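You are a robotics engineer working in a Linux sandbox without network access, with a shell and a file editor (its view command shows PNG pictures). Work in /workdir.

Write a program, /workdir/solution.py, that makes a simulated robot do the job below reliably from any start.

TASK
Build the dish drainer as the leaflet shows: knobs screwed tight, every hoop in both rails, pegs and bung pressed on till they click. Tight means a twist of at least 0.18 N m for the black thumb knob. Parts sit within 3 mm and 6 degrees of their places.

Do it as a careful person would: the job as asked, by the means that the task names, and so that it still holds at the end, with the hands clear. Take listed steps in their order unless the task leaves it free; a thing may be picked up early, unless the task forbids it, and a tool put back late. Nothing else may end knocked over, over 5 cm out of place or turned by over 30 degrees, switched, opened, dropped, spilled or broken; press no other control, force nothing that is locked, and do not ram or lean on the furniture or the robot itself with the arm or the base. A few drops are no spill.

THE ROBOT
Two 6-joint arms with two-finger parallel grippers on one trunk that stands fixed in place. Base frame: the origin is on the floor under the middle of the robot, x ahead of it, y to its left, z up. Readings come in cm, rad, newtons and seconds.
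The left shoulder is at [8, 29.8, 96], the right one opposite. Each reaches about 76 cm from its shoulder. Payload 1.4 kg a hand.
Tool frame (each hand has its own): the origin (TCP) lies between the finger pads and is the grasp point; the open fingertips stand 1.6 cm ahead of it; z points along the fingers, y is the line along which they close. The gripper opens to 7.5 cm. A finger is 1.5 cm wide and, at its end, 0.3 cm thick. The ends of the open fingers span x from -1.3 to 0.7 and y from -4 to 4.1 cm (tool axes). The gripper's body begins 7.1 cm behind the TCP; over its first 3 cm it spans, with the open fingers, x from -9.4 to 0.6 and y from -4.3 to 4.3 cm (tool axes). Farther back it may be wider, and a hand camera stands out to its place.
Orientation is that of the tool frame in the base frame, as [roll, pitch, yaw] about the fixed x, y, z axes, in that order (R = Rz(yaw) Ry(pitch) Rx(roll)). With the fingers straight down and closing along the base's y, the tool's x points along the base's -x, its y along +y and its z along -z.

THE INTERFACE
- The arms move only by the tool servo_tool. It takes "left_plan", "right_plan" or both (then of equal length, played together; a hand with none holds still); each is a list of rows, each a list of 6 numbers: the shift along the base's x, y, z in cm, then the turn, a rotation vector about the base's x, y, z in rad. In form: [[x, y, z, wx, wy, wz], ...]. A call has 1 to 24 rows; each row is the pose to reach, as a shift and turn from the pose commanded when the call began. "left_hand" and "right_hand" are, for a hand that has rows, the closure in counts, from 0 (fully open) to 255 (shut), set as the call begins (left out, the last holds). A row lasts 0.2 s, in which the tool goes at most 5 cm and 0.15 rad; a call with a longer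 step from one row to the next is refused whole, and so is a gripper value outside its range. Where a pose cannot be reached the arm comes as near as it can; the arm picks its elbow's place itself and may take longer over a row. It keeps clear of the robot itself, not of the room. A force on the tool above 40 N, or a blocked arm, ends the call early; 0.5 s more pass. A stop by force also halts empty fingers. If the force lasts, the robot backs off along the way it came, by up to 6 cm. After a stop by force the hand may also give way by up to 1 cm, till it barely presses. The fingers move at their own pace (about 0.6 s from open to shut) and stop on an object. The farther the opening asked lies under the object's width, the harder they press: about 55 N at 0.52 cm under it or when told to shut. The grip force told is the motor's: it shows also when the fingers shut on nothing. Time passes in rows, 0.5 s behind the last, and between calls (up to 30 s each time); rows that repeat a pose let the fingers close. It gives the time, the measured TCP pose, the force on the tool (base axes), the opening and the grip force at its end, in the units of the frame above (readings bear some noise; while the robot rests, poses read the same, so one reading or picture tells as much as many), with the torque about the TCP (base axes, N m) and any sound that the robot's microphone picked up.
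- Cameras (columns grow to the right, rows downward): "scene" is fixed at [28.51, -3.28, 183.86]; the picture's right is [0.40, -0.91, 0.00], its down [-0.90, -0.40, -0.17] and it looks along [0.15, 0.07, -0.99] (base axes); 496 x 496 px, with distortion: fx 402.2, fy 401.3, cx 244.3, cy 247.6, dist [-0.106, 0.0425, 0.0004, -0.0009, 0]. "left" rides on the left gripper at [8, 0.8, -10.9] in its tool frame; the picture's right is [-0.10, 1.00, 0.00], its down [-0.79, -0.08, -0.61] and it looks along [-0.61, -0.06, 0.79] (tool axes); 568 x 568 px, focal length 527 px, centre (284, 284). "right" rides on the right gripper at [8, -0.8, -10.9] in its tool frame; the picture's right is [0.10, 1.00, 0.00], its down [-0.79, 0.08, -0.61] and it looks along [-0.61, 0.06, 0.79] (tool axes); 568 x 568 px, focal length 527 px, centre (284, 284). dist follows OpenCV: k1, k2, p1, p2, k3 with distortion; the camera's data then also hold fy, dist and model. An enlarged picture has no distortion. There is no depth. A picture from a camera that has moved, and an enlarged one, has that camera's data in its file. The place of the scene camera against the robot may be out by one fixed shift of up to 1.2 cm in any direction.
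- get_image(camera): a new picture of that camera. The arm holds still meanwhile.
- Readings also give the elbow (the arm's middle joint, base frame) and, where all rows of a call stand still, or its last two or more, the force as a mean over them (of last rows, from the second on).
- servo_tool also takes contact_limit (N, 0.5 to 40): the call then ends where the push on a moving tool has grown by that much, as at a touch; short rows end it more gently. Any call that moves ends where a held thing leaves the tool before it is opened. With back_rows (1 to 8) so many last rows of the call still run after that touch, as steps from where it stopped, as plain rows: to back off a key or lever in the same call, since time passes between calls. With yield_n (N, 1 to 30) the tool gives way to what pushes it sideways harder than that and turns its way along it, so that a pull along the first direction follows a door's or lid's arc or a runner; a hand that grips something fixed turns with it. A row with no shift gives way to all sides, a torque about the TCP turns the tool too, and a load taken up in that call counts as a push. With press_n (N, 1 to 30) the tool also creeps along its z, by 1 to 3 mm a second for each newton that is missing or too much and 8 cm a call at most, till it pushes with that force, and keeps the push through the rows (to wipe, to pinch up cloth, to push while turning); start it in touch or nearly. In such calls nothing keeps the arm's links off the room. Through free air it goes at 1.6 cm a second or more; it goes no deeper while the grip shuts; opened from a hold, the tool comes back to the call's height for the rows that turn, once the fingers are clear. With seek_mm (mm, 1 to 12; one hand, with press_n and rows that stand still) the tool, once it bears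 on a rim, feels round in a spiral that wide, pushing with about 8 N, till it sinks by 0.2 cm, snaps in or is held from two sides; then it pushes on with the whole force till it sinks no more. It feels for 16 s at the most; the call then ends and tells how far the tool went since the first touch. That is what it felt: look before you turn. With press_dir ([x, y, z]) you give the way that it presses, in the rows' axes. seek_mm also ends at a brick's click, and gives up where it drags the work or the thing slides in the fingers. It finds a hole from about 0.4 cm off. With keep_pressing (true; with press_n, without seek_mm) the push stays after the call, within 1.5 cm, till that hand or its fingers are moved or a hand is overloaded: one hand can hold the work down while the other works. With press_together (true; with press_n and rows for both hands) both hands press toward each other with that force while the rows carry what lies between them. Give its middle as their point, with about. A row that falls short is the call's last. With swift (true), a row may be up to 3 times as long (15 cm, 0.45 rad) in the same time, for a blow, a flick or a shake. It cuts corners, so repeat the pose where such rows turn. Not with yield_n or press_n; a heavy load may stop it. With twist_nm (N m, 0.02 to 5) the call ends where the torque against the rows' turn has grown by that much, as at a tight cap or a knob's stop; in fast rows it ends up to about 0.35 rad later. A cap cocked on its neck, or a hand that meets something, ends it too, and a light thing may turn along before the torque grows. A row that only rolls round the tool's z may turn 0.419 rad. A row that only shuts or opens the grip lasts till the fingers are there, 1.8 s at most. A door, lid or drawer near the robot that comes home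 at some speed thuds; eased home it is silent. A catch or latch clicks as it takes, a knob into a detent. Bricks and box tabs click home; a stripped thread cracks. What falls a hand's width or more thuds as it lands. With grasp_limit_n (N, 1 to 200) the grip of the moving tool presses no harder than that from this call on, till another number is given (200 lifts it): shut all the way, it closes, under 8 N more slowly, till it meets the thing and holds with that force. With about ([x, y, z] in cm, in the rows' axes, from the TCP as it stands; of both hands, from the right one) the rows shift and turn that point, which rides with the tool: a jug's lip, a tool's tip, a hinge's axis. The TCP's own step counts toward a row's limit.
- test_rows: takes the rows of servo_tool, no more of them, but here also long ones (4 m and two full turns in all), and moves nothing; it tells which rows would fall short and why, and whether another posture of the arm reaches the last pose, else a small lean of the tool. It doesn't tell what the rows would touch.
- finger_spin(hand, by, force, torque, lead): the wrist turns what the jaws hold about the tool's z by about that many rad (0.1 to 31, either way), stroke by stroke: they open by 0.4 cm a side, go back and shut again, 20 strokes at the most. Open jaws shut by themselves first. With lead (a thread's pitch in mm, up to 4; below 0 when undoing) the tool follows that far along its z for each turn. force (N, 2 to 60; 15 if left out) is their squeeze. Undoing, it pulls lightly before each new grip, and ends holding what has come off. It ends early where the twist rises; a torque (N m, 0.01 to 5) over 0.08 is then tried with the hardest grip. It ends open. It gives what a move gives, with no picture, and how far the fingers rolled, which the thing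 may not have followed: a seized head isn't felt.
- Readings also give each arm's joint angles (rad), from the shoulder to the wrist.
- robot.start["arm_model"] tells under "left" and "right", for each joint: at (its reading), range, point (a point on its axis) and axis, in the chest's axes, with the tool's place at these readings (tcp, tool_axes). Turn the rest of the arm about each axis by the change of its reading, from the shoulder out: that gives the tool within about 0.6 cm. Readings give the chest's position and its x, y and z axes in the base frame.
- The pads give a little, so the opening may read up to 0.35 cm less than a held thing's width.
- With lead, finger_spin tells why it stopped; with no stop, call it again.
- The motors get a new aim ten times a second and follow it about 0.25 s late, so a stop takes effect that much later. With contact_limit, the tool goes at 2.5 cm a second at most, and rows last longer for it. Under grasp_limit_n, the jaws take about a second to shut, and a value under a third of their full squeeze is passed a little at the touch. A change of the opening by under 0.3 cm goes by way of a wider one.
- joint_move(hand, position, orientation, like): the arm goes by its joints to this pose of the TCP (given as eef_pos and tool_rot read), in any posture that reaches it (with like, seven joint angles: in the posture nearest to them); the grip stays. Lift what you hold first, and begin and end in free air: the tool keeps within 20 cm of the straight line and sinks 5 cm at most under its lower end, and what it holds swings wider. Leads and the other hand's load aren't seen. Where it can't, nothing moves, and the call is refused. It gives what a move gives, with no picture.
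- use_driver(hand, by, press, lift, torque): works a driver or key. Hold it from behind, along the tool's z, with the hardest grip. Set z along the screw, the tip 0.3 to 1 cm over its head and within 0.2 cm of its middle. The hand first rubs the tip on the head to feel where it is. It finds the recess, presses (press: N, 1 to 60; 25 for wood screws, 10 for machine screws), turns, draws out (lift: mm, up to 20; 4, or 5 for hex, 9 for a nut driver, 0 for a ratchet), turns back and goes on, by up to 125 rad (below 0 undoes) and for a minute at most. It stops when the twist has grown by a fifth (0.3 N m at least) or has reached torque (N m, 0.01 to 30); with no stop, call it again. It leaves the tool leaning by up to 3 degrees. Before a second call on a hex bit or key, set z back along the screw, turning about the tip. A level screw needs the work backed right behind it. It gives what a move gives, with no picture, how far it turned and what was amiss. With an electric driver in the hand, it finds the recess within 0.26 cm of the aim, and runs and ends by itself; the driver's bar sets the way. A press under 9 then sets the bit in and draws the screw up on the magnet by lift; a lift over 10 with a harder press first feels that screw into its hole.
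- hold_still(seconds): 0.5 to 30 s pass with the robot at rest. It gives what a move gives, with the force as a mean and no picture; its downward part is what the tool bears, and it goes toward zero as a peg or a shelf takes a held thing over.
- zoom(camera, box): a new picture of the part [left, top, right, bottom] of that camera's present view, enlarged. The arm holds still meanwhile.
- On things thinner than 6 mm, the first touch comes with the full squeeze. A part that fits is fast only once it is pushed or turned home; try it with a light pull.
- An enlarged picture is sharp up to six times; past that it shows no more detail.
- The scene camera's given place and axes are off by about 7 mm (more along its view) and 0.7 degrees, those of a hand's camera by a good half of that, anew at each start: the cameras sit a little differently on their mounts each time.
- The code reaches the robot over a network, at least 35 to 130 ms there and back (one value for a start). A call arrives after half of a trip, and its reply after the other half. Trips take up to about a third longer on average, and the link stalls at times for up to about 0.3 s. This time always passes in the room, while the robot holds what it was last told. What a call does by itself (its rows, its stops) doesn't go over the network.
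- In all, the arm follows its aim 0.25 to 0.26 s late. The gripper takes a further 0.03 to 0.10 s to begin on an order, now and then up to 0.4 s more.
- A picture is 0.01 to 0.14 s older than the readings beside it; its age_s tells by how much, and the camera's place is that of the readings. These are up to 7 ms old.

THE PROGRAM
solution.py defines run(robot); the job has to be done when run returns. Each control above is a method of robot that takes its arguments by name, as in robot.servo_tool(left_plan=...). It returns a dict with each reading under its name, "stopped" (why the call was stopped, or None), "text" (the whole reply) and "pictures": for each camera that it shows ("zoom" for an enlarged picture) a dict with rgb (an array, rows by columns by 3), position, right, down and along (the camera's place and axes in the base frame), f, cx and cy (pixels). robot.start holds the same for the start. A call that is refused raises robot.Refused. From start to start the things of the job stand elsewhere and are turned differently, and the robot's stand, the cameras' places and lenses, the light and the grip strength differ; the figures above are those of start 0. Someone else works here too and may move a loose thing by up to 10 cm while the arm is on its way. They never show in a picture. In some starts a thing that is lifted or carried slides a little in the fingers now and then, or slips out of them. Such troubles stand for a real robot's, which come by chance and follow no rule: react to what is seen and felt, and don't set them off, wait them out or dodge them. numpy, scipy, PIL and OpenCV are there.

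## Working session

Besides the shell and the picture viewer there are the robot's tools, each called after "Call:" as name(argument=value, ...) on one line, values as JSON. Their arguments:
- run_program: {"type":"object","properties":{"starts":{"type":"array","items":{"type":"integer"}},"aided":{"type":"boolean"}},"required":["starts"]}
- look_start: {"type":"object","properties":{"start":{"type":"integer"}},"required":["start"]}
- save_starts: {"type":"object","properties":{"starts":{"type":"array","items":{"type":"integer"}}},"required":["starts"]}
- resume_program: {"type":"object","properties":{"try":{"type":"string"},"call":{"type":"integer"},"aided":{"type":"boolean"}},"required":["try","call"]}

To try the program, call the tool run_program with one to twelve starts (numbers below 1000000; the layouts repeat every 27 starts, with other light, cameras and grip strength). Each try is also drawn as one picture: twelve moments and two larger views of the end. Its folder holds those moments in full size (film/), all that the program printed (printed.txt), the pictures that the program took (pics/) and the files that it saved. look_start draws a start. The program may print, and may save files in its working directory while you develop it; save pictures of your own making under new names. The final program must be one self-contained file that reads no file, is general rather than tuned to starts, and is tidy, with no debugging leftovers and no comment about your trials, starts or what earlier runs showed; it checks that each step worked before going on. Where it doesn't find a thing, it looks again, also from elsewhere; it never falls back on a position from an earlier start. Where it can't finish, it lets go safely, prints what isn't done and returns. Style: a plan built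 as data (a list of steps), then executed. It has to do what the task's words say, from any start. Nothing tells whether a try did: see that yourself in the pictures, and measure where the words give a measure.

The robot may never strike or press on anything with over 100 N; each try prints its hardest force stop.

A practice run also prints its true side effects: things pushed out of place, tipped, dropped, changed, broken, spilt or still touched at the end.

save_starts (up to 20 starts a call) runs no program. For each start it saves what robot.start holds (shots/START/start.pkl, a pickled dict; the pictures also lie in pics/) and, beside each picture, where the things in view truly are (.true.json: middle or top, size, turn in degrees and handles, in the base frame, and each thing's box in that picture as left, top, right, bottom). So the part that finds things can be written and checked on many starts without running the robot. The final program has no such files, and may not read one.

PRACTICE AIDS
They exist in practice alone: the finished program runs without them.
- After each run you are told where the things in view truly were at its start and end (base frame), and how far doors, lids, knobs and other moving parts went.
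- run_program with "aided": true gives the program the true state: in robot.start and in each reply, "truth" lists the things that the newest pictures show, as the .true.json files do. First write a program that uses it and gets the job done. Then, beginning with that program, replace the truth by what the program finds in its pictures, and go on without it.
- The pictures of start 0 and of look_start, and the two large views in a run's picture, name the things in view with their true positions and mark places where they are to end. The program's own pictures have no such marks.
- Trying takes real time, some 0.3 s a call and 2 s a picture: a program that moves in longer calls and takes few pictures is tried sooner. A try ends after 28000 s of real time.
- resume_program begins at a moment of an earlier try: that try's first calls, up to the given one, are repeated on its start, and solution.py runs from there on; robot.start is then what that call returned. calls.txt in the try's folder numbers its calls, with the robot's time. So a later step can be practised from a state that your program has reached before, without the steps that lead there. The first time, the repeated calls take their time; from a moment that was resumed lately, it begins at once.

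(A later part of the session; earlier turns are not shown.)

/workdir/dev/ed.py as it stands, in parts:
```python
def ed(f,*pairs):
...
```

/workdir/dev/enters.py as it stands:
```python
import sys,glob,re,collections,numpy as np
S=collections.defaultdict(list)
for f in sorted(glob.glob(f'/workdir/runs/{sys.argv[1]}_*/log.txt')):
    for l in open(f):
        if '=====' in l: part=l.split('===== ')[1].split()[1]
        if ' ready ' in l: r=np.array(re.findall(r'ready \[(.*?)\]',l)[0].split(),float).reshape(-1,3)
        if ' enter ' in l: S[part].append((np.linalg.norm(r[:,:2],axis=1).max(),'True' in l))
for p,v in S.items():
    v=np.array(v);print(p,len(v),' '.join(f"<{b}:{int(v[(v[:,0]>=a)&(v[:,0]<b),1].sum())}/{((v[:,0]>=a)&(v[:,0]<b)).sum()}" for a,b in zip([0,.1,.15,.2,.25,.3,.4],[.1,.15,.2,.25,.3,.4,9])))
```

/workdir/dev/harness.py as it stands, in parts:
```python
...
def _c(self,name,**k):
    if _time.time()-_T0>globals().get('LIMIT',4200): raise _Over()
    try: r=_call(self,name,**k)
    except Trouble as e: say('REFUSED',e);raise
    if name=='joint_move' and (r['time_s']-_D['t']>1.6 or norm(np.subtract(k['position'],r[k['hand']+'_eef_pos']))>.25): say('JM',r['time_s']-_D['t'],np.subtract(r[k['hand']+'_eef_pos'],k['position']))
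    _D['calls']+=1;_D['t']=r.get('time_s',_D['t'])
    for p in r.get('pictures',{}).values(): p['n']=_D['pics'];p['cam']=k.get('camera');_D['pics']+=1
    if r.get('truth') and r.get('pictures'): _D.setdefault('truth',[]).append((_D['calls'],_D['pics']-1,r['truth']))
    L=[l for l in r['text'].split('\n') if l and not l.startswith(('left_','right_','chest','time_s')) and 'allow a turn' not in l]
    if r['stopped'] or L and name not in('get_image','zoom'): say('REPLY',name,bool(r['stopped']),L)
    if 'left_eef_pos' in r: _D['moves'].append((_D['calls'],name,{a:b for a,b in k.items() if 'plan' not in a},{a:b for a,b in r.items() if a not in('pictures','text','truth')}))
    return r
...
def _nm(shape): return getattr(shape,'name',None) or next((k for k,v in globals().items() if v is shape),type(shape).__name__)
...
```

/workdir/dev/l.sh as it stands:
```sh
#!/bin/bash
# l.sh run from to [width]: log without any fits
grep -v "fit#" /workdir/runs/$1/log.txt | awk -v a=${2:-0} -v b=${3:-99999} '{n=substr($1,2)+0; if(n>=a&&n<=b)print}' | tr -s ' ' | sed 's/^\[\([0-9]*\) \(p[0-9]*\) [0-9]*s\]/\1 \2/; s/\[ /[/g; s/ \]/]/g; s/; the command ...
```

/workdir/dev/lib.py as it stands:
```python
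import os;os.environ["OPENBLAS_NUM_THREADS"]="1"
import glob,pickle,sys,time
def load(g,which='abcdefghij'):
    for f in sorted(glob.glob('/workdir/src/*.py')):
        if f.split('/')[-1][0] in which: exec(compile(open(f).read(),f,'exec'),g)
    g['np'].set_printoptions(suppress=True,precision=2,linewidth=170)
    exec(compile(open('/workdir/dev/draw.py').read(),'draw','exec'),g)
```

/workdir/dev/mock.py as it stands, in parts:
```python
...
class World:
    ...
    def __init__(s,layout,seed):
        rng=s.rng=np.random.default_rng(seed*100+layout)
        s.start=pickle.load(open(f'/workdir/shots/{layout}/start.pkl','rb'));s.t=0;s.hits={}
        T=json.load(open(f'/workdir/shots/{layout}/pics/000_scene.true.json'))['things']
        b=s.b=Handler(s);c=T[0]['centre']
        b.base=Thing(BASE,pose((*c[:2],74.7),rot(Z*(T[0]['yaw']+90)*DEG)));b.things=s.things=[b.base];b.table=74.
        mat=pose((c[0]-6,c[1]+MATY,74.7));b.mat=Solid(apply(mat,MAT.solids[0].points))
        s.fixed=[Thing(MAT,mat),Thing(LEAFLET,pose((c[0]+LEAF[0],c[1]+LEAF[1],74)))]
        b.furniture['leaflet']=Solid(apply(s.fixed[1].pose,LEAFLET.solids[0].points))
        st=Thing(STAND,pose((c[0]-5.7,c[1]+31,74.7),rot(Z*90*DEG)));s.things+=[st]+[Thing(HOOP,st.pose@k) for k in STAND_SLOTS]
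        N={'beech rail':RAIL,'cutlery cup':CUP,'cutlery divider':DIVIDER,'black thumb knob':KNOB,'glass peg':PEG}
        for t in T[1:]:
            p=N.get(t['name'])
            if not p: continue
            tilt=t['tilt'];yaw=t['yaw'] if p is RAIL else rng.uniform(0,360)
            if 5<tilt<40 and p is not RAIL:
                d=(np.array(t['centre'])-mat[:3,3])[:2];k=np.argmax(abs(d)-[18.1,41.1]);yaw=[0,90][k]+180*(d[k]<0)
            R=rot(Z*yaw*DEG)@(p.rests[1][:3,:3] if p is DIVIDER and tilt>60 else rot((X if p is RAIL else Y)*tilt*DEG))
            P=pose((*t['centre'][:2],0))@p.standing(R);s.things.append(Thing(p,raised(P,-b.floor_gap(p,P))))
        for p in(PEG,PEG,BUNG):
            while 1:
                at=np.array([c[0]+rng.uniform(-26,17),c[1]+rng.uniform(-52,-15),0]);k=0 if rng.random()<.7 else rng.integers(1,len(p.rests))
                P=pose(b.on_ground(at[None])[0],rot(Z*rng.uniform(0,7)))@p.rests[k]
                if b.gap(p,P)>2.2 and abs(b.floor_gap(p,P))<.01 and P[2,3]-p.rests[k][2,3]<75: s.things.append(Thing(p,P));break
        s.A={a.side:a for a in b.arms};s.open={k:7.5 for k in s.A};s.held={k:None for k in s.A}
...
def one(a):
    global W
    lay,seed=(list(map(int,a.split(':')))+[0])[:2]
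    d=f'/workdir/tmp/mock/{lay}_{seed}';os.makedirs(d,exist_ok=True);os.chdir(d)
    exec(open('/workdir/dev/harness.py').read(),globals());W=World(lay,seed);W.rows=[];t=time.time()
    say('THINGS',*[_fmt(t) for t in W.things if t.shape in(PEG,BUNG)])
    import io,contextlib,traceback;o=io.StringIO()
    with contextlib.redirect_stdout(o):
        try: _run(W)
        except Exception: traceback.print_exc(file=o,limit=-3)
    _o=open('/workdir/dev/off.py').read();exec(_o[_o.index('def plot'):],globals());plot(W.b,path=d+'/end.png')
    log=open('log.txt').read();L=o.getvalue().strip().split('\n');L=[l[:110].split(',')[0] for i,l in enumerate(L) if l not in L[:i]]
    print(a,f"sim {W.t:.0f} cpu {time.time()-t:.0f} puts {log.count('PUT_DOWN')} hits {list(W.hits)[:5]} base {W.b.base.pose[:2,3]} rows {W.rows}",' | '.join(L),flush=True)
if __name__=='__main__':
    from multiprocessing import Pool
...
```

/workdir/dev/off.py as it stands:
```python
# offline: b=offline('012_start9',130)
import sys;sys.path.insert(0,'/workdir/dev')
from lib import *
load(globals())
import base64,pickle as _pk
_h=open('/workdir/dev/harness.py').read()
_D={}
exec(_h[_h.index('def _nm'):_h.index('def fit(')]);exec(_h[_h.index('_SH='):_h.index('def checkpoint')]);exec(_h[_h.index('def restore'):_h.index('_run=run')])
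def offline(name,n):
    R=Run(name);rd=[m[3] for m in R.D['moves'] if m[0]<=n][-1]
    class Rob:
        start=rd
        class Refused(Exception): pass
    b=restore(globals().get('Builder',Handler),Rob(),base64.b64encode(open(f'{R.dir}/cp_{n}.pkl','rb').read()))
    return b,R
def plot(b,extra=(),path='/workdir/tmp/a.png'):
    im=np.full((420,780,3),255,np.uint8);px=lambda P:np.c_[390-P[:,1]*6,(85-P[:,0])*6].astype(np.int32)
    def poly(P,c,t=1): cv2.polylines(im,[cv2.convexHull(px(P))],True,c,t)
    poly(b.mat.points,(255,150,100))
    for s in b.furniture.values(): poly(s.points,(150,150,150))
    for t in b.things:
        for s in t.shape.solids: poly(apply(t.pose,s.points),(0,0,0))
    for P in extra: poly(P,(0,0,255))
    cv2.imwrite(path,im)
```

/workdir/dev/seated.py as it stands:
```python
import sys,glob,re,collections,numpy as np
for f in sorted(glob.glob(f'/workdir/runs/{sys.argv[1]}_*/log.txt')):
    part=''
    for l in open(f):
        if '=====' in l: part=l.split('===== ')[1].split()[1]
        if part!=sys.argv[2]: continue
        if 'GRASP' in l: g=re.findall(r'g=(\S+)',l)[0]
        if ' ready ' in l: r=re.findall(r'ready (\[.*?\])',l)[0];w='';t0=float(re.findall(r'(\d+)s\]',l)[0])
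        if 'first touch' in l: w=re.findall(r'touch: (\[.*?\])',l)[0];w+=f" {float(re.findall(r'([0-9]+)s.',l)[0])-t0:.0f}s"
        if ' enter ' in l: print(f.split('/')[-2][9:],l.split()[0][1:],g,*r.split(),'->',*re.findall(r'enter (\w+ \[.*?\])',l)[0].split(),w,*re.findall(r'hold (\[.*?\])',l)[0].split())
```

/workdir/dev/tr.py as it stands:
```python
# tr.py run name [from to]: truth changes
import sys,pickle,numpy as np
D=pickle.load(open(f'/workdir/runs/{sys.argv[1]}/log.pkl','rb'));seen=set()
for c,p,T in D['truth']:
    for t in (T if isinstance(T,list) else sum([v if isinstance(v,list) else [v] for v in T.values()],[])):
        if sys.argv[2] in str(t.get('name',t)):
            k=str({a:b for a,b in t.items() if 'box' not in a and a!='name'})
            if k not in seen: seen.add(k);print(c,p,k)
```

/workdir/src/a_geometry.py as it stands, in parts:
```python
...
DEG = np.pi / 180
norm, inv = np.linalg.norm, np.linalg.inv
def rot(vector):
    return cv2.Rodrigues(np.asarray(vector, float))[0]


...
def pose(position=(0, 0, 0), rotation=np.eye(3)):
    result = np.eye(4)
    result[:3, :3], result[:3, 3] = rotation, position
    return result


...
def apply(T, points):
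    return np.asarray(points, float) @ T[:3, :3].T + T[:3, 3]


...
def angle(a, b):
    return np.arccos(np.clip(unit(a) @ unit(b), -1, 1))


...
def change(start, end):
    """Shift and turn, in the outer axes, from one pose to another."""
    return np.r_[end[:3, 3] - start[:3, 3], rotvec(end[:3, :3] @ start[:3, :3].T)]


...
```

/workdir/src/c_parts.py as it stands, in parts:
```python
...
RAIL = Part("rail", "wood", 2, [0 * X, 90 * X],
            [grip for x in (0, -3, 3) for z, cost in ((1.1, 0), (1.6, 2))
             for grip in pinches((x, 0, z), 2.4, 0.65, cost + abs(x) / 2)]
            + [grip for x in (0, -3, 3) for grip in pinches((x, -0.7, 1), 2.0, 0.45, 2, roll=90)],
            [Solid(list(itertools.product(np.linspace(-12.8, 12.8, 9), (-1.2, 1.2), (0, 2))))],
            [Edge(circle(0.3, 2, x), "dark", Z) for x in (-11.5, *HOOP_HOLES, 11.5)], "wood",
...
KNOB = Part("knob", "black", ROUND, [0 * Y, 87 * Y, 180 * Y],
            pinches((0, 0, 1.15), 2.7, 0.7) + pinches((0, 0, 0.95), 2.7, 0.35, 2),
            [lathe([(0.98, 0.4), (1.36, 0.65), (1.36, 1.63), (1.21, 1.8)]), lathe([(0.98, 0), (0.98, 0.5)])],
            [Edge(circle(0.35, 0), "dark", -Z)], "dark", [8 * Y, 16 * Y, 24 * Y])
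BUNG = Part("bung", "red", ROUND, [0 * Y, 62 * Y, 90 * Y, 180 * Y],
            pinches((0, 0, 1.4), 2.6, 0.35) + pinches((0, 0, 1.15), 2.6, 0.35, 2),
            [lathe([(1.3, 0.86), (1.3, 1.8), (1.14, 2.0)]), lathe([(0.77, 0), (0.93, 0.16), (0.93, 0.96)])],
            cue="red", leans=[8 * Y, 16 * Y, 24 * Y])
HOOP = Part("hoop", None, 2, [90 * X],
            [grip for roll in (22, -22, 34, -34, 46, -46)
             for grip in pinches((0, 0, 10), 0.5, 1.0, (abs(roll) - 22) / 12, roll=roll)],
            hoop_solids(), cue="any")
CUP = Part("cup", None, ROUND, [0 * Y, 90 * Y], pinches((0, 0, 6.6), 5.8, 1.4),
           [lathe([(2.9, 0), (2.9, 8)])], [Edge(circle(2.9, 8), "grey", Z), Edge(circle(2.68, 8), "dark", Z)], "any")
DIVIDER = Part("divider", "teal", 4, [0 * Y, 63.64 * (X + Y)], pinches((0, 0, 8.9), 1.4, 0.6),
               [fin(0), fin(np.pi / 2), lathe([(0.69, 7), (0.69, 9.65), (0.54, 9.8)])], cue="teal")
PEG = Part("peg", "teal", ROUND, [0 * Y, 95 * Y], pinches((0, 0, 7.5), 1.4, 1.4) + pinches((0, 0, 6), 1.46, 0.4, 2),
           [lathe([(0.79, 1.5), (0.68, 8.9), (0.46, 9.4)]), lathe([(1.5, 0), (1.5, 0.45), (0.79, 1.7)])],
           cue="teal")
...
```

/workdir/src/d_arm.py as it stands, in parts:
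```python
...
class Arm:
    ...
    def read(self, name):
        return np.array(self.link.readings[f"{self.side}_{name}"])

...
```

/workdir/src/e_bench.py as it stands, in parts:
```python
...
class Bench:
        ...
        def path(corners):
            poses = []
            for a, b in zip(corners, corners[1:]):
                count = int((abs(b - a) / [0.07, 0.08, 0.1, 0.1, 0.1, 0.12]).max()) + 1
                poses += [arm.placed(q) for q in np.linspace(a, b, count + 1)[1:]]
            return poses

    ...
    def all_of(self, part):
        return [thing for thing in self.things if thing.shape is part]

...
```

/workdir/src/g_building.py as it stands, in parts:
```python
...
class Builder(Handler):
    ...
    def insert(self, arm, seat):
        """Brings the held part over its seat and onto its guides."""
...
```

```bash
cd /workdir && cat dev/drift.py; cat > dev/cpdrift.py <<'EOF'
exec(open('/workdir/dev/off.py').read())
for name in sys.argv[1:]:
    R=Run(name)
    for n in sorted(int(f.split('_')[-1][:-4]) for f in glob.glob(R.dir+'/cp_*.pkl')):
        b,_=offline(name,n)
        print(name,n,*[f"{a.side[0]} {a.adrift} {six(change(a.order,a.reading)).round(2)}" for a in b.arms])
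EOF
python dev/cpdrift.py 028_start29 028_start33 | tr -s ' '
```

```text
import sys,pickle,numpy as np,re
for name in sys.argv[1:]:
    D=pickle.load(open(f'/workdir/runs/{name}/log.pkl','rb'));B=[]
    for c,p,T in D['truth']:
        for t in (T if isinstance(T,list) else sum(T.values(),[])):
            if 'base' in t['name']: B.append((c,t['centre'][:2],t['yaw']))
    L=open(f'/workdir/runs/{name}/log.txt').read();o=[]
    for n,t,s in re.findall(r'\[(\d+) p\d+ (\d+)s\] ===== (?:mount|take the) (.*)',L):
        if re.search(r'knob|1|hands',s): b=[b for b in B if b[0]<=int(n)][-1];o.append(f"{s[0]}{s[-1]}@{t}:{b[1][0]},{b[1][1]},{b[2]+90:.0f}")
    print(name[4:],' '.join(o))
028_start29 124 l False [ 0.07 -0.05 -0.08 -0.15 -0.57 -0.48] r False [-0.03 -0.01 -0.17 -0.55 0.61 0.08]
028_start29 255 l False [-0.04 0.13 -0.04 -0.17 -0.06 -0.37] r False [ 0.06 -0.16 -0.12 -0.62 -0.2 -0.44]
028_start29 280 l False [ 0.08 0.01 -0.44 0.01 0.11 -0.05] r False [ 0.2 0.19 -0.04 0.21 -0.43 0.5 ]
028_start29 308 l False [ 0.06 0.01 -0.25 -0.1 0.01 -0. ] r False [ 0.18 0.19 -0.05 0.21 -0.43 0.39]
028_start29 483 l False [-0.02 -0.01 -0.3 -0.25 0.14 0.14] r False [ 0.15 0.06 0.04 0.1 -0.15 0.23]
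028_start29 585 l False [ 0.05 0.07 -0.3 0.35 -0.14 0.44] r False [ 0.38 0.05 0.06 -0.17 -0.55 -0.03]
028_start29 795 l False [-0.01 -0. 0.01 0.1 -0.16 0.13] r False [ 0.32 -0.04 0.6 -0.11 0.48 0.13]
028_start29 803 l False [-0.01 -0. 0.01 0.1 -0.16 0.02] r False [ 0.66 0.15 0.21 0.58 -1.18 -0.35]
028_start33 132 l False [ 0.04 0.01 -0. -0.05 -0.58 -0.55] r False [ 0.16 -0.13 -0.15 -0.4 -0.14 -0.41]
028_start33 230 l False [ 0.06 -0.27 0.06 -0.09 -0.07 -0.26] r False [ 0.04 -0.14 0.05 -0.32 -0. -0.55]
028_start33 349 l False [ 0.01 -0.07 -0.41 0.02 -0.09 -0.18] r False [ 0.16 0.08 0.44 0.16 -0.81 1.24]
028_start33 401 l False [-0. 0.11 -0.3 0.12 0.14 -0.01] r False [ 0.26 0.28 0.16 0.28 -0.59 0.94]
028_start33 516 l False [-0.02 0.13 -0.32 0.01 0.1 0.74] r False [ 0.31 0.08 0.29 -0.1 -0.51 0.28]
028_start33 626 l False [ 0.09 0.17 -0.4 0.27 0.04 0.36] r False [ 0.42 0.12 0.22 -0.1 -0.63 0.11]
028_start33 851 l False [ 0.04 -0.15 0.04 0.07 -0.06 0.03] r False [ 0.5 0.05 0.66 0.05 0.18 -0.02]
028_start33 861 l False [ 0.04 -0.15 0.04 0.07 -0.06 0.03] r False [ 0.06 0.01 0.28 -0.09 -0.28 -0.92]
```

```bash
cd /workdir && python - <<'EOF'
import pickle,glob,numpy as np
np.set_printoptions(suppress=True,precision=2,linewidth=200)
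D=pickle.load(open('/workdir/runs/028_start33/log.pkl','rb'));last=np.zeros(3)
for c,n,k,r in D['moves']:
    p=np.array(r['right_eef_pos'])
    if 230<c<630 and (0.035<np.abs(p-last).max()<1 and p[2]>100 or r['stopped'] or n=='joint_move' or 'press_n' in k): print(c,n,[a for a in k if a in('press_n','twist_nm')],bool(r['stopped']),p)
    last=p
EOF
```

```text
233 servo_tool [] False [ 22.33 -29.37 103.74]
247 servo_tool [] True [ 22.31 -29.35 103.77]
249 joint_move [] False [ 22.31 -29.35 103.77]
322 servo_tool [] False [ 22.35 -29.27 103.61]
329 servo_tool [] False [ 22.38 -29.38 103.97]
344 servo_tool ['press_n'] False [ 22.37 -29.38 104.03]
347 joint_move [] False [ 22.37 -29.38 104.03]
360 servo_tool [] False [ 22.41 -29.28 103.83]
370 servo_tool [] False [ 22.5  -29.38 103.98]
396 servo_tool ['press_n'] False [ 22.46 -29.18 103.75]
399 joint_move [] False [ 22.46 -29.18 103.75]
455 servo_tool [] False [ 22.56 -29.39 103.88]
510 servo_tool ['twist_nm'] True [ 22.51 -29.38 103.88]
511 joint_move [] False [ 22.51 -29.38 103.88]
620 servo_tool ['twist_nm'] True [ 22.62 -29.34 103.81]
621 joint_move [] False [ 22.62 -29.34 103.81]
```

```bash
cd /workdir && cat > dev/bias.py <<'EOF'
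import sys,glob,re,collections,numpy as np
np.set_printoptions(suppress=True,precision=2,linewidth=200)
S=collections.defaultdict(list);A=lambda s:np.array(s.split(),float)
for f in sorted(glob.glob(f'/workdir/runs/{sys.argv[1]}_*/log.txt')):
    part='';last=None
    for l in open(f):
        if '=====' in l: part=l.split('===== ')[1].split()[1]
        if 'GRASP' in l:
            side=re.findall(r'move\((\w+)',l)[0];to=A(re.findall(r'to \[(.*?)\]',l)[0]);x=-A(re.findall(r'x1=\[(.*?)\]',l)[0])[:2];x/=np.linalg.norm(x)
            rad=to[:2]-[6,30 if side=='left' else -30];rad/=np.linalg.norm(rad);M=np.array([rad,[-rad[1],rad[0]]])@np.array([x,[-x[1],x[0]]]).T;k=0;ok=False;last=None
        if ' ready ' in l:
            r=A(re.findall(r'ready \[(.*?)\]',l)[0]).reshape(-1,3).mean(0);S[part,side,'ready',min(k,1)].append(np.r_[M@r[:2],r[2]]);k+=1
        if ' enter ' in l:
            ok='True' in l;r=A(re.findall(r'enter \w+ \[(.*?)\]',l)[0]).reshape(-1,3)
            if not ok: S[part,side,'stuck',0].append(np.r_[M@r.mean(0)[:2],r[:,2].max()])
            else: last=r.ravel()
        if ' sight ' in l and ok: last=A(re.findall(r'sight +\[(.*?)\]',l)[0])
        if 'LET_GO' in l and last is not None: S[part,'','seated',0].append(last);last=None
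for k,v in sorted(S.items()): print(*k,len(v),np.mean(v,0),np.std(v,0))
EOF
python dev/bias.py 028
```

```text
bung  seated 0 6 [ 0.06  0.03 -0.03] [0.04 0.05 0.05]
bung right ready 0 6 [-0.07 -0.02  1.34] [0.06 0.15 0.07]
bung right ready 1 1 [-0.04 -0.19  1.32] [0. 0. 0.]
bung right stuck 0 1 [-0.22 -0.34  0.8 ] [0. 0. 0.]
cup  seated 0 5 [ 0.02 -0.01 -0.06] [0.04 0.01 0.03]
cup right ready 0 5 [-0.11  0.04  1.72] [0.02 0.07 0.03]
divider  seated 0 5 [ 0.66 -0.03  0.11] [1.31 0.1  0.12]
divider right ready 0 6 [-0.31  0.11  8.03] [0.07 0.12 0.14]
divider right ready 1 2 [-0.3   0.17  7.89] [0.03 0.   0.06]
divider right stuck 0 2 [-0.34  0.17  7.47] [0.09 0.07 0.01]
hoop  seated 0 36 [-0.04  0.04 -0.04 -0.04  0.03 -0.03] [0.08 0.07 0.08 0.08 0.09 0.09]
hoop left ready 0 36 [-0.15 -0.03  2.46] [0.08 0.13 0.1 ]
hoop left ready 1 9 [-0.21  0.15  2.24] [0.11 0.05 0.09]
hoop left stuck 0 9 [-0.04 -0.3   1.75] [0.16 0.13 0.06]
knob  seated 0 34 [0.   0.01 0.58] [0.07 0.05 0.07]
knob left ready 0 26 [ 0.08 -0.03  1.55] [0.05 0.12 0.06]
knob left ready 1 2 [ 0.06 -0.13  1.41] [0.   0.01 0.07]
knob left stuck 0 2 [ 0.11 -0.03  0.84] [0.09 0.11 0.09]
knob right ready 0 21 [ 0.05 -0.21  1.69] [0.14 0.17 0.14]
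knob right ready 1 50 [ 0.06 -0.29  1.48] [0.11 0.09 0.12]
knob right stuck 0 62 [ 0.01 -0.28  0.94] [0.1  0.07 0.06]
peg  seated 0 12 [ 0.11 -0.01 -0.21] [0.1  0.1  0.07]
peg right ready 0 17 [-0.11  0.01  1.84] [0.06 0.12 0.06]
peg right ready 1 29 [-0.12  0.02  1.71] [0.12 0.1  0.1 ]
peg right stuck 0 34 [-0.19  0.05  1.12] [0.05 0.09 0.06]
rail  seated 0 24 [ 0.06 -0.02 -0.13  0.06 -0.   -0.23] [0.1  0.06 0.08 0.1  0.04 0.09]
rail left ready 0 26 [-0.12  0.02  3.56] [0.08 0.11 0.06]
rail left ready 1 12 [-0.11 -0.04  3.33] [0.07 0.09 0.06]
rail left stuck 0 14 [-0.15 -0.02  2.82] [0.06 0.08 0.04]
```

```bash
cd /workdir && python dev/seated.py 028 rail | cut -c1-190; python dev/seated.py 028 divider
```

```text
28 244 0.25 [-0.14 -0.03 3.45 -0.14 -0.15 3.55] -> True [ 0.24 -0.06 2.48 0.24 -0.05 2.3 ]  [ 0.05 -0.01 0.18 -0. 0.35 -0.05]
28 269 0.50 [-0.16 -0.12 3.45 -0.15 -0.25 3.67] -> True [ 0.14 -0.02 2.46 0.14 -0.05 2.42]  [ 0.1 -0. 0.17 0.03 0.4 0.07]
29 273 0.75 [-0.15 -0.06 3.43 -0.15 -0.19 3.58] -> True [-0.03 -0.06 2.5 -0.02 -0.06 2.61]  [ 0.06 -0.01 0.09 -0.07 -0.04 -0.17]
29 301 0.50 [-0.18 0.02 3.48 -0.18 0.07 3.72] -> True [0.03 0.04 2.56 0.03 0.04 2.54]  [-0. 0. 0.08 0.09 0.11 0.39]
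30 258 0.25 [ 0.02 0.01 3.68 0.02 -0.01 3.69] -> False [-0.11 -0.06 2.77 -0.11 -0.05 2.83]  [ 0.24 -0. 0.39 -0.14 0.07 -0.21]
30 262 0.25 [-0.05 0. 3.42 -0.05 0.02 3.38] -> False [-0.18 -0.1 2.69 -0.18 -0.08 2.79]  [ 0.24 0. 0.38 -0.13 -0.26 -0.19]
30 266 0.25 [ 0.08 -0.18 3.4 0.08 0.01 3.41] -> False [ 0.07 -0.23 2.83 0.07 -0.06 2.83]  [ 0.24 0.01 0.38 -0.13 -0.64 -0.16]
30 270 0.25 [ 0.08 -0.18 3.28 0.08 -0.01 3.2 ] -> False [ 0.05 -0.14 2.88 0.05 0.03 2.81]  [ 0.23 0.01 0.38 -0.13 -0.8 -0.15]
30 274 0.25 [ 0.03 -0.3 3.3 0.03 -0.15 3.25] -> False [-0.01 -0.22 2.88 -0.01 -0.12 2.83]  [ 0.23 0.01 0.39 -0.13 -0.86 -0.14]
30 303 0.00 [ 0.12 -0.03 3.51 0.12 -0.23 3.41] -> False [-0.07 -0.07 2.77 -0.07 -0.28 2.83]  [-0.09 -0.01 0.25 -0.01 -0.2 -0.2 ]
30 307 0.00 [-0.03 -0.07 3.28 -0.03 -0.22 3.34] -> True [-0.01 0.02 2.69 -0.01 -0.1 2.66]  [-0.09 -0.01 0.26 -0. -0.22 -0.26]
30 333 0.50 [-0.13 -0.04 3.48 -0.13 -0.29 3.77] -> False [-0.01 -0.06 2.76 -0.01 -0.28 2.85]  [ 0.05 -0.01 0.24 -0.04 0.39 -0.14]
30 337 0.50 [-0.02 -0.07 3.44 -0.02 -0.26 3.46] -> True [ 0.09 -0.01 2.47 0.09 -0.08 2.39]  [ 0.05 -0.01 0.24 -0.05 0.42 -0.17]
31 217 0.00 [ 0.07 0.04 3.66 0.07 -0.14 3.56] -> False [ 0.1 -0.02 2.77 0.1 -0.21 2.72]  [-0.14 -0.02 0.44 -0.01 -0.19 -0.09]
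31 221 0.00 [ 0.11 0.04 3.38 0.12 -0.17 3.35] -> True [ 0.07 -0.12 2.75 0.07 -0.33 2.72]  [-0.14 -0.02 0.43 -0. -0.12 -0.13]
31 254 0.25 [-0.16 -0.07 3.5 -0.16 -0.28 3.62] -> True [ 0.04 0.06 2.45 0.04 -0.03 2.43]  [-0.07 -0.01 0.33 -0.01 0.14 -0.06]
33 342 0.75 [-0.06 -0.2 3.52 -0.06 -0.28 3.55] -> True [-0.04 0.05 2.59 -0.04 0.02 2.57]  [-0.3 -0. 0.49 0.14 -1.41 0.08]
33 394 0.00 [ 0.08 -0.11 3.74 0.08 -0.24 3.57] -> True [ 0.15 -0.07 2.48 0.15 -0.07 2.34]  [-0.05 -0.01 0.37 -0.01 0.02 -0. ]
34 229 0.50 [-0.38 -0.02 3.42 -0.37 -0.21 3.65] -> True [ 0.01 -0.07 2.61 0.01 -0.08 2.56]  [ 0.08 -0.02 0.13 -0.07 0.14 -0.25]
34 257 0.25 [-0.06 -0.01 3.52 -0.06 -0.16 3.61] -> True [ 0.05 0.05 2.52 0.05 -0.03 2.42]  [-0.15 0. 0.27 0.01 -0.2 0.06]
35 273 0.25 [-0.14 0.06 3.49 -0.14 -0.09 3.68] -> True [-0.02 0.05 2.5 -0.02 0.01 2.58]  [-0.01 -0.02 0.16 -0.02 0.35 -0.11]
35 301 0.25 [-0. 0.17 3.46 -0. -0.03 3.52] -> True [ 0.11 0.05 2.56 0.11 -0.02 2.51]  [-0.04 0. 0.08 0.01 0.05 0.09]
37 229 0.00 [ 0.09 -0.19 3.54 0.09 -0.23 3.37] -> True [-0.26 -0.04 2.52 -0.26 -0.21 2.75]  [-0.13 -0.02 0.22 -0. -0.36 -0.14]
37 261 0.25 [-0.13 0.01 3.44 -0.13 -0.09 3.59] -> True [ 0.17 -0.04 2.47 0.17 -0.04 2.34]  [-0.13 -0.01 0.17 -0.02 -0.14 -0.12]
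38 248 0.25 [-0.13 -0.01 3.49 -0.13 -0.13 3.64] -> True [0.03 0. 2.41 0.03 0.02 2.42]  [ 0.03 -0.01 0.12 -0.01 0.11 -0.07]
38 274 0.25 [-0.16 0.04 3.49 -0.16 -0.08 3.6 ] -> True [ 0.09 -0.07 2.4 0.09 -0.06 2.31]  [-0.07 -0.01 0.18 -0.02 0.26 -0.1 ]
4 217 0.00 [ 0.15 -0.13 3.57 0.15 -0.25 3.5 ] -> False [ 0.05 -0.22 2.85 0.05 -0.32 2.81]  [-0.15 0. 0.33 -0. -0.25 0.11]
4 221 0.00 [ 0.13 -0.09 3.41 0.13 -0.17 3.24] -> False [-0.08 -0.14 2.78 -0.08 -0.25 2.74]  [-0.15 -0.01 0.32 -0. -0.48 0.09]
4 225 0.00 [-0.07 -0.14 3.38 -0.07 -0.22 3.3 ] -> False [-0.03 -0.16 2.8 -0.03 -0.25 2.72]  [-0.15 -0.01 0.32 -0. -0.54 0.08]
4 229 0.00 [ 0.02 -0.08 3.3 0.02 -0.18 3.22] -> False [-0.02 -0.16 2.82 -0.02 -0.22 2.7 ]  [-0.15 -0.01 0.32 -0.01 -0.56 0.06]
4 233 0.00 [ 0.03 -0.07 3.41 0.03 -0.11 3.32] -> False [-0.04 -0.08 2.77 -0.04 -0.19 2.68]  [-0.15 -0.01 0.32 -0.01 -0.57 0.04]
4 265 0.25 [-0.11 -0. 3.53 -0.11 -0.12 3.64] -> True [-0.02 0.05 2.49 -0.02 -0. 2.51]  [ 0.04 -0.01 0.16 -0.02 0.17 -0.12]
4 291 0.00 [ 0.08 0.02 3.57 0.08 -0.27 3.48] -> True [-0.04 0.03 2.63 -0.03 -0.27 2.69]  [-0.05 -0.02 0.19 -0.01 -0.4 -0.2 ]
40 215 0.25 [-0.05 -0.01 3.64 -0.05 -0.23 3.71] -> True [ 0.08 -0.02 2.42 0.08 0.03 2.34]  [-0.04 -0.02 0.15 -0.03 -0.02 -0.2 ]
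40 243 0.25 [-0.06 -0.03 3.52 -0.06 -0.1 3.62] -> True [ 0.07 -0. 2.41 0.07 0.02 2.35]  [-0.07 -0. 0.21 -0. -0.21 -0.03]
43 293 0.50 [-0.22 -0.01 3.48 -0.22 -0.18 3.58] -> False [-0.19 -0.02 2.82 -0.19 -0.17 2.78]  [-0.01 -0. 0. -0.03 0.38 -0.11]
43 297 0.50 [-0.28 0.03 3.25 -0.28 -0.13 3.26] -> True [-0.05 0.02 2.67 -0.05 -0.03 2.52]  [-0.02 0. 0.01 -0.04 0.41 -0.13]
43 325 0.25 [-0.12 0.05 3.53 -0.12 -0.12 3.56] -> True [0.15 0.14 2.58 0.16 0.02 2.35]  [-0.02 0.01 0.11 0.02 -0.34 0.09]
31 921 0.75 [-0.45 -0.1 7.93] -> False [-0.26 -0.07 7.48]  [-0.09 -0.02 0.18 0.03 -0.22 -0.01]
31 925 0.75 [-0.36 -0.05 7.83] -> True [-0.15 -0.12 7.45]  [ 0.08 -0.02 0.11 0.02 0.64 -0.01]
31 965 0.50 [-0.24 -0.01 8.24] -> True [-0.22 -0.04 7.25]  [-0.1 0.01 0.16 -0.03 -0.22 0. ]
35 1065 0.75 [-0.35 0.01 8.15] -> True [-0.15 0.06 7.17]  [-0.15 0.04 0.2 -0.09 -0.35 0.06]
37 922 0.75 [-0.16 -0.27 7.84] -> True [-0.09 -0.1 6.9 ]  [-0.23 -0.01 0.3 0.02 -0.54 0.02]
4 981 0.75 [-0.35 -0.12 8.08] -> True [-0.18 0.01 7.18]  [-0.26 -0.01 0.14 -0. -0.44 -0.04]
40 1015 0.50 [-0.31 0.16 7.95] -> False [-0.48 0.1 7.46]  [-0.12 0.01 0.24 -0. 0.02 -0.02]
40 1019 0.50 [-0.31 0.09 7.95] -> True [-0.47 0.04 7.45]  [-0.08 0. 0.22 -0. 0.28 -0.02]
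```

```bash
cd /workdir && bash dev/l.sh 028_start40 940 1050 200 | grep -v "LET_GO\|PUT_DOWN\|SNAP" | sed 's/REPLY servo_tool//' | head -70; bash dev/l.sh 028_start31 925 940 200
```

```text
952 p240 TROUBLE in lose the cup was not where it had been
952 p240 RECOVER
952 p240 CHECK_BASE
955 p241 EXAMINE cup@[62.88 -23.05 74.82] T1
959 p243 SET_ASIDE cup@[62.63 -23.5 74.62] T1 
959 p243 GRASP cup@[62.63 -23.5 74.62] T1 move(right c=3.8 g=1.25 z0=[0.58 0.15 -0.8] to [41.99 -28.49 74.78] x1=[-0.56 0.56 -0.61])
972 p246 -> True
972 p246 EXAMINE cup@[41.51 -28.5 74.75] T1
977 p248 GRASP cup@[41.34 -28.5 74.88] T0 move(right c=2.8 g=0.25 z0=[0.12 0.03 -0.99] to [47.37 -17.93 75.4] x1=[-0.96 -0.24 -0.13])
987 p251 sight [0.11 0.35 4.27] hold [-0.18 -0.06 0.09 0.48 -2.29 -0.01] F [-10.1 -2.6 -1.7] 0.05 
989 p252 sight [0.01 0.1 1.95] hold [-0.17 -0.07 0.08 0.5 -2.23 -0.02] F [-5.9 -1.2 0.6] 0.04 
990 p252 ready [-0.07 0.01 1.73]
991 p252 enter True [0.08 0.02 0.65] hold [-0.17 -0.07 0.08 0.5 -2.23 -0.02] F [-5.5 -0.7 0.6] 0.03 
994 p253 sight [-0.06 -0.01 0.] hold [-0.06 -0.08 0.08 0.79 -0.5 -0.05] F [1.8 0.7 5.8] 0.05 
998 p254 INSPECT cup@[47.36 -18.02 75.23] T2 v278
998 p254 -> -0.03
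998 p254 CHECKPOINT 998 mount cup 1
998 p254 ===== mount divider 1
998 p254 EXAMINE divider@[53.68 -30.58 74.78] T1
1001 p255 GRASP divider@[53.84 -30.38 74.61] T0 move(right c=8.0 g=0.50 z0=[0.25 0.07 -0.97] to [47.47 -18.05 75.6] x1=[-0.97 0.02 -0.26])
1011 p258 sight [-0.32 0.38 10.61] hold [-0.13 0. 0.25 0. -0.02 -0.01] F [10.3 3.1 3.2] 0.05 
1013 p259 sight [-0.44 0.24 8.22] hold [-0.12 0.01 0.24 -0. 0.02 -0.02] F [10.2 2.9 1.1] 0.05 
1014 p259 ready [-0.31 0.16 7.95]
1015 p259 enter False [-0.48 0.1 7.46] hold [-0.12 0.01 0.24 -0. 0.02 -0.02] F [5.8 1.9 11.2] 0.04 
1017 p260 sight [0.12 0.19 8.56] hold [-0.08 0. 0.22 -0. 0.28 -0.02] F [-6.6 -2.2 -2.5] 0.02 
1018 p260 ready [-0.31 0.09 7.95]
1019 p260 enter True [-0.47 0.04 7.45] hold [-0.08 0. 0.22 -0. 0.28 -0.02] F [5.1 0.8 13.] 0.0 
1022 p261 RECOVER
1027 p261 CHECK_BASE
1030 p262 INSPECT divider@[47.58 -16.99 81.96] T37 
1032 p263 -> 0.12
1032 p263 GRASP divider@[47.24 -18.04 75.72] T0 move(right c=11.1 g=0.50 z0=[0.26 -0. -0.97] to [47.24 -18.04 75.6] x1=[-0.97 0.01 -0.26])
1042 p266 sight [0.1 0.13 0.09] hold [-0.25 0. 0.14 -0. -0.31 0.] F [5.8 1.4 7.] 0.03 
1046 p267 INSPECT divider@[47.32 -18.04 75.65] T0 v291
1049 p268 -> 0.00
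1049 p268 CHECKPOINT 1049 mount divider 1
1049 p268 ===== mount peg 1
1049 p268 EXAMINE peg@[43.09 -35.11 74.78] T2
925 p230 enter True [-0.15 -0.12 7.45] hold [0.08 -0.02 0.11 0.02 0.64 -0.01] F [1.7 1.9 11.] -0.02 
928 p231 sight [3.21 0.05 0.59] hold [0.09 -0.02 0.12 0.03 0.65 -0.01] F [2.2 -1.2 4.1] 0.03 
930 p232 sight [3.19 0.07 0.35] hold [0.09 -0.02 0.12 0.03 0.64 -0.01] F [-3.6 -3.4 9.4] 0.0 
931 p232 REPLY servo_tool False ['the right tool went since the first touch: [0.11, -0.09, -0.03]']
932 p233 sight [3.28 0.12 0.34] hold [0.1 -0.02 0.12 0.03 0.65 -0.01] F [0.9 0.1 8.4] -0.03 
932 p233 RECOVER
938 p233 STOW right
938 p233 PUT_DOWN right [39.99 -30.03 75.07]
```

```bash
cd /workdir
bash dev/l.sh 028_start43 1005 1100 200 | grep -v "LET_GO\|PUT_DOWN\|SNAP" | sed 's/REPLY servo_tool//' | sed -n '/mount cup/,$p' | head -50;  python dev/tr.py 028_start43 cup | cut -c1-160
```

```text
1080 p279 CHECKPOINT 1080 mount cup 1
1080 p279 ===== take the hands away
1081 p279  False ['stops so far: 1, the hardest at 40 N']
1081 p279 CHECKPOINT 1081 take the hands away
5 0 {'centre': [49.6, -26.4, 78.7], 'size': [5.8, 5.8, 8.0], 'yaw': -14.0, 'tilt': 0, 'foot_top_z': [74.7, 82.7]}
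202 66 {'centre': [49.8, -26.1, 78.7], 'size': [5.8, 5.8, 8.0], 'yaw': -14.0, 'tilt': 0, 'foot_top_z': [74.7, 82.7]}
208 67 {'centre': [49.8, -26.0, 78.7], 'size': [5.8, 5.8, 8.0], 'yaw': -16.0, 'tilt': 0, 'foot_top_z': [74.7, 82.7]}
229 72 {'centre': [50.1, -25.6, 78.7], 'size': [5.8, 5.8, 8.0], 'yaw': -14.0, 'tilt': 0, 'foot_top_z': [74.7, 82.7]}
242 73 {'centre': [49.7, -26.4, 78.7], 'size': [5.8, 5.8, 8.0], 'yaw': -4.0, 'tilt': 0, 'foot_top_z': [74.7, 82.7]}
382 106 {'centre': [49.6, -26.6, 78.7], 'size': [5.8, 5.8, 8.0], 'yaw': -4.0, 'tilt': 0, 'foot_top_z': [74.7, 82.7]}
394 108 {'centre': [49.6, -26.7, 78.7], 'size': [5.8, 5.8, 8.0], 'yaw': -4.0, 'tilt': 0, 'foot_top_z': [74.7, 82.7]}
412 111 {'centre': [49.6, -26.7, 78.7], 'size': [5.8, 5.8, 8.0], 'yaw': -5.0, 'tilt': 0, 'foot_top_z': [74.7, 82.7]}
438 115 {'centre': [49.6, -26.9, 78.7], 'size': [5.8, 5.8, 8.0], 'yaw': -5.0, 'tilt': 0, 'foot_top_z': [74.7, 82.7]}
564 145 {'centre': [50.3, -26.5, 78.8], 'size': [5.8, 5.8, 8.0], 'yaw': 8.0, 'tilt': 2, 'foot_top_z': [74.7, 82.9]}
570 146 {'centre': [50.5, -26.7, 78.7], 'size': [5.8, 5.8, 8.0], 'yaw': 11.0, 'tilt': 0, 'foot_top_z': [74.7, 82.7]}
698 174 {'centre': [50.8, -26.6, 78.9], 'size': [5.8, 5.8, 8.0], 'yaw': 12.0, 'tilt': 4, 'foot_top_z': [74.6, 83.1]}
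703 175 {'centre': [50.6, -26.8, 78.7], 'size': [5.8, 5.8, 8.0], 'yaw': 13.0, 'tilt': 0, 'foot_top_z': [74.7, 82.7]}
```

```bash
cd /workdir && bash dev/l.sh 028_start43 100 270 170 | grep -v "LET_GO\|PUT_DOWN\|SNAP\| -> \|SET_ASIDE" ; bash dev/l.sh 028_start43 960 1100 170 | grep -v "LET_GO\|PUT_DOWN\|SNAP"| sed -n '/mount cup/,$p' | head -40; cat > dev/things.py <<'EOF'
exec(open('/workdir/dev/off.py').read())
b,R=offline(sys.argv[1],int(sys.argv[2]))
for t in b.things:
    if t.shape is not HOOP: print(_nm(t.shape),(t.pose[:3,3] if t is b.base else t.middle).round(1),f"T{angle(t.pose[:3,2],Z)/DEG:.0f}",'M'*t.mounted,end='; ')
plot(b)
EOF
ls runs/028_start43/cp_* | head -3 ; python dev/things.py 028_start43 $(ls runs/028_start43/ | grep cp_ | sed 's/[^0-9]//g' | sort -n | head -1)
```

```text
146 p52 CHECKPOINT 146 find the parts
146 p52 ===== bring the base within reach
146 p52 EXAMINE rail@[37.49 2.47 73.4] T0
149 p53 GRASP rail@[37.33 2.31 73.34] T1 move(left c=3.0 g=0.25 z0=[0.02 -0.13 -0.99] to [41.99 42. 72.69] x1=[-0.99 0. -0.13])
163 p56 EXAMINE rail@[31.43 8.45 73.37] T1
169 p58 GRASP rail@[31.35 2.21 73.47] T2 move(left c=3.2 g=0.00 z0=[0.04 -0.01 -1.] to [41.99 46.5 72.69] x1=[-1. 0. -0.])
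184 p61 EXAMINE knob@[28.5 -18.92 73.35] T5
187 p62 GRASP knob@[28.59 -18.49 73.55] T0 move(right c=2.2 g=0.00 z0=[-0. 0. -1.] to [41.99 -31.5 73.39] x1=[-0.97 0.26 -0.])
198 p65 REPLY servo_tool True ['stops so far: 1, the hardest at 40 N', 'stopped in row 10 (right hand): the force on the tool passed its limit at 40 N (the readings are f
198 p65 TROUBLE in put_down the right arm was stopped: stopped in row 10 (right hand): the force on the tool passed its limit at 40 N (the readings are from after the sto
198 p65 RECOVER
199 p65 REPLY joint_move False ['stops so far: 1, the hardest at 40 N']
200 p65 REPLY servo_tool False ['stops so far: 1, the hardest at 40 N']
200 p65 STOW right
201 p65 REPLY servo_tool False ['stops so far: 1, the hardest at 40 N']
203 p66 REPLY servo_tool False ['stops so far: 1, the hardest at 40 N']
204 p66 REPLY servo_tool False ['stops so far: 1, the hardest at 40 N']
205 p66 REPLY servo_tool False ['stops so far: 1, the hardest at 40 N']
205 p66 CHECK_BASE
206 p66 REPLY servo_tool False ['stops so far: 1, the hardest at 40 N']
207 p66 REPLY servo_tool False ['stops so far: 1, the hardest at 40 N']
208 p67 EXAMINE knob@[29.22 -25.17 73.37] T7
209 p67 REPLY servo_tool False ['stops so far: 1, the hardest at 40 N']
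210 p67 REPLY servo_tool False ['stops so far: 1, the hardest at 40 N']
211 p68 GRASP knob@[29.42 -24.95 73.54] T0 move(right c=2.4 g=0.00 z0=[-0. -0. -1.] to [44.99 -31.5 73.39] x1=[-0.97 0.26 -0.])
212 p68 REPLY servo_tool False ['stops so far: 1, the hardest at 40 N']
213 p68 REPLY servo_tool False ['stops so far: 1, the hardest at 40 N']
214 p68 REPLY servo_tool False ['stops so far: 1, the hardest at 40 N']
216 p69 REPLY servo_tool False ['stops so far: 1, the hardest at 40 N']
218 p70 REPLY servo_tool False ['stops so far: 1, the hardest at 40 N']
219 p70 REPLY servo_tool False ['stops so far: 1, the hardest at 40 N']
220 p70 REPLY servo_tool False ['stops so far: 1, the hardest at 40 N']
221 p70 REPLY servo_tool False ['stops so far: 1, the hardest at 40 N']
223 p71 REPLY servo_tool False ['stops so far: 1, the hardest at 40 N']
224 p71 REPLY servo_tool False ['stops so far: 1, the hardest at 40 N']
225 p71 REPLY servo_tool False ['stops so far: 1, the hardest at 40 N']
225 p71 PULL_BASE right [-12. -4. 0.]
226 p71 REPLY servo_tool False ['stops so far: 1, the hardest at 40 N']
227 p71 REPLY servo_tool False ['stops so far: 1, the hardest at 40 N']
228 p71 REPLY servo_tool False ['stops so far: 1, the hardest at 40 N']
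230 p72 REPLY servo_tool False ['stops so far: 1, the hardest at 40 N']
231 p72 REPLY servo_tool False ['stops so far: 1, the hardest at 40 N']
232 p72 REPLY servo_tool False ['stops so far: 1, the hardest at 40 N']
233 p72 REPLY servo_tool False ['stops so far: 1, the hardest at 40 N']
234 p72 REPLY servo_tool False ['stops so far: 1, the hardest at 40 N']
235 p72 REPLY servo_tool False ['stops so far: 1, the hardest at 40 N']
236 p72 REPLY servo_tool False ['stops so far: 1, the hardest at 40 N']
237 p72 REPLY servo_tool False ['stops so far: 1, the hardest at 40 N']
238 p72 REPLY servo_tool False ['stops so far: 1, the hardest at 40 N']
239 p72 REPLY servo_tool False ['stops so far: 1, the hardest at 40 N']
239 p72 CHECK_BASE
240 p72 REPLY servo_tool False ['stops so far: 1, the hardest at 40 N']
241 p72 REPLY servo_tool False ['stops so far: 1, the hardest at 40 N']
242 p73 PULL_BASE right [-2. 0. 0.]
243 p73 REPLY servo_tool False ['stops so far: 1, the hardest at 40 N']
244 p73 REPLY servo_tool False ['stops so far: 1, the hardest at 40 N']
246 p74 REPLY servo_tool False ['stops so far: 1, the hardest at 40 N']
247 p74 REPLY servo_tool False ['stops so far: 1, the hardest at 40 N']
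248 p74 REPLY servo_tool False ['stops so far: 1, the hardest at 40 N']
249 p74 REPLY servo_tool False ['stops so far: 1, the hardest at 40 N']
250 p74 REPLY servo_tool False ['stops so far: 1, the hardest at 40 N']
251 p74 REPLY servo_tool False ['stops so far: 1, the hardest at 40 N']
252 p74 REPLY servo_tool False ['stops so far: 1, the hardest at 40 N']
253 p74 REPLY servo_tool False ['stops so far: 1, the hardest at 40 N']
254 p74 REPLY servo_tool False ['stops so far: 1, the hardest at 40 N']
255 p74 REPLY servo_tool False ['stops so far: 1, the hardest at 40 N']
255 p74 CHECK_BASE
256 p74 REPLY servo_tool False ['stops so far: 1, the hardest at 40 N']
257 p74 REPLY servo_tool False ['stops so far: 1, the hardest at 40 N']
258 p75 PULL_BASE right [-1. -1. 0.]
259 p75 REPLY servo_tool False ['stops so far: 1, the hardest at 40 N']
260 p75 REPLY servo_tool False ['stops so far: 1, the hardest at 40 N']
262 p76 REPLY servo_tool False ['stops so far: 1, the hardest at 40 N']
263 p76 REPLY servo_tool False ['stops so far: 1, the hardest at 40 N']
264 p76 REPLY servo_tool False ['stops so far: 1, the hardest at 40 N']
265 p76 REPLY servo_tool False ['stops so far: 1, the hardest at 40 N']
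266 p76 REPLY servo_tool False ['stops so far: 1, the hardest at 40 N']
267 p76 REPLY servo_tool False ['stops so far: 1, the hardest at 40 N']
268 p76 REPLY servo_tool False ['stops so far: 1, the hardest at 40 N']
269 p76 REPLY servo_tool False ['stops so far: 1, the hardest at 40 N']
269 p76 CHECK_BASE
270 p76 REPLY servo_tool False ['stops so far: 1, the hardest at 40 N']
1080 p279 CHECKPOINT 1080 mount cup 1
1080 p279 ===== take the hands away
1081 p279 REPLY servo_tool False ['stops so far: 1, the hardest at 40 N']
1081 p279 CHECKPOINT 1081 take the hands away
runs/028_start43/cp_1080.pkl
runs/028_start43/cp_1081.pkl
runs/028_start43/cp_146.pkl
BASE [51.9 -2.4 73.4] T0 ; peg [ 63.1 -28.2  78. ] T0 ; knob [ 28.5 -19.   74.2] T5 ; hoop stand [45.8 28.5 74.8] T2 ; rail [37.5  2.5 74.4] T0 ; rail [31.4  8.4 74.4] T1 ; cup [35.8 26.9 76.2] T91 ; peg [ 58.7 -40.4  77.9] T1 ; knob [ 29.3 -25.3  74.3] T7 ; knob [26.2 -2.9 73.6] T4 ; divider [ 43.6 -48.7  74.4] T90 ; peg [ 33.7 -37.   78. ] T2 ; knob [ 26.2 -36.5  73.9] T85 ; bung [ 30.6 -47.4  73.7] T1 ; 
```

```bash
cd /workdir && python - <<'EOF'
import sys;sys.path.insert(0,'dev')
from ed import ed
ed('dev/harness.py',"('left_','right_','chest','time_s')","('left_','right_','chest','time_s','stops so far')")
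ed('dev/l.sh','grep -v "fit#"','grep -v "fit#\\|False .\'stops so far[^\']*\'\\]\\|LET_GO\\|PUT_DOWN\\|SNAP\\|CHECKPOINT"')
EOF
cat > dev/survey_err.py <<'EOF'
exec(open('/workdir/dev/off.py').read())
N={'beech rail':RAIL,'cutlery cup':CUP,'cutlery divider':DIVIDER,'black thumb knob':KNOB,'glass peg':PEG,'drain bung':BUNG}
def truths(R,call):
    L=[]
    for c,p,T in R.D['truth']:
        if c<=call:
            for t in (T if isinstance(T,list) else sum(T.values(),[])):
                L=[u for u in L if not(u['name']==t['name'] and norm(np.subtract(u['centre'],t['centre']))<1)]+[t]
    return L
if __name__=='__main__':
  for d in sorted(glob.glob(f'/workdir/runs/{sys.argv[1]}_*')):
    cps=sorted(int(f.split('_')[-1][:-4]) for f in glob.glob(d+'/cp_*.pkl'))
    if not cps: continue
    b,R=offline(d.split('/')[-1],cps[0]);L=truths(R,cps[0]);B=[t for t in L if 'base' in t['name']][0]
    M=pose((*B['centre'][:2],74.7),rot(Z*(B['yaw']+90)*DEG))@inv(b.base.pose);o=[]
    for t in L:
        if t['name'] in N and b.all_of(N[t['name']]):
            u=min(b.all_of(N[t['name']]),key=lambda u:norm(apply(M,u.middle)-t['centre']));e=norm((apply(M,u.middle)-t['centre'])[:2]);tl=angle(u.pose[:3,2],Z)/DEG
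            if e>.7 or abs(tl-t['tilt'])>15: o.append(f"{u.shape.name}{t['centre'][:2]} e={e:.1f} T{tl:.0f}/{t['tilt']}")
    print(d.split('/')[-1],'views',sum(1 for v in {v['n'] for v in R.views} if v<=max(p for c,p,_ in R.D['truth'] if c<=cps[0]))-27,'; '.join(o))
EOF
python dev/survey_err.py 028; cat dev/t_stock.py
```

```text
028_start28 views 15 rail[36.5, 16.0] e=0.8 T2/0; rail[42.5, 16.0] e=0.9 T3/0
028_start29 views 16 cup[74.4, -25.9] e=51.7 T89/12
028_start30 views 15 
028_start31 views 18 
028_start33 views 22 rail[27.3, 7.8] e=1.0 T13/14
028_start34 views 18 peg[37.4, -40.2] e=1.2 T0/0
028_start35 views 22 knob[32.3, -24.2] e=1.1 T12/23; knob[43.4, -46.9] e=20.7 T3/0
028_start37 views 15 divider[48.0, -14.4] e=10.1 T1/0; divider[56.2, -18.8] e=0.8 T1/0
028_start38 views 18 knob[36.3, -39.8] e=0.3 T2/180
028_start4 views 19 
028_start40 views 16 cup[63.8, -21.6] e=21.8 T89/0
028_start43 views 26 rail[31.6, 3.9] e=6.1 T1/0; cup[49.6, -26.4] e=56.4 T91/0
from lib import *
load(globals())
from multiprocessing import Pool
def one(n):
    cv2.setNumThreads(1)
    R=Run(n);b=Bench.__new__(Bench);b.base=Thing(BASE,R.D['base']);b.things=[b.base];b.furniture={'leaflet':block((80,90),(0,1),(0,1))};R.balance=R.pic(1).whitening(apply(b.base.pose,WHITE_FLOOR));b.whole_scene=R.pic(0);b.whole_scene.camera=R.pic(2).camera;b.find_mat();b.find_leaflet();t=time.time()
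    b.take_stock([R.pic(k) for k in range(2,10)])
    print(n,'mat',b.mat.middle[:2]-b.base.pose[:2,3],b.mat.half[:2],len(b.things),R.balance,b.furniture['leaflet'].middle[:2]-b.base.pose[:2,3],round(time.time()-t),'s')
    ims=[overlay(t.dev[1],[(t.shape,t.pose,(255,0,0))],scale=2,crop=96,text=f'{t.shape.name[:4]} {t.dev[0]:.2f} {angle(t.pose[:3,2],Z)/DEG:.0f}') for t in b.things[1:] if t.shape is not HOOP]
    return ims+[ims[0]*0]*(13-len(ims))
sheet(sum(Pool(2).map(one,['009_start0','009_start6']+[f'010_start{s}' for s in(2,3,7,8,10,11,16)],1),[]),13)
```

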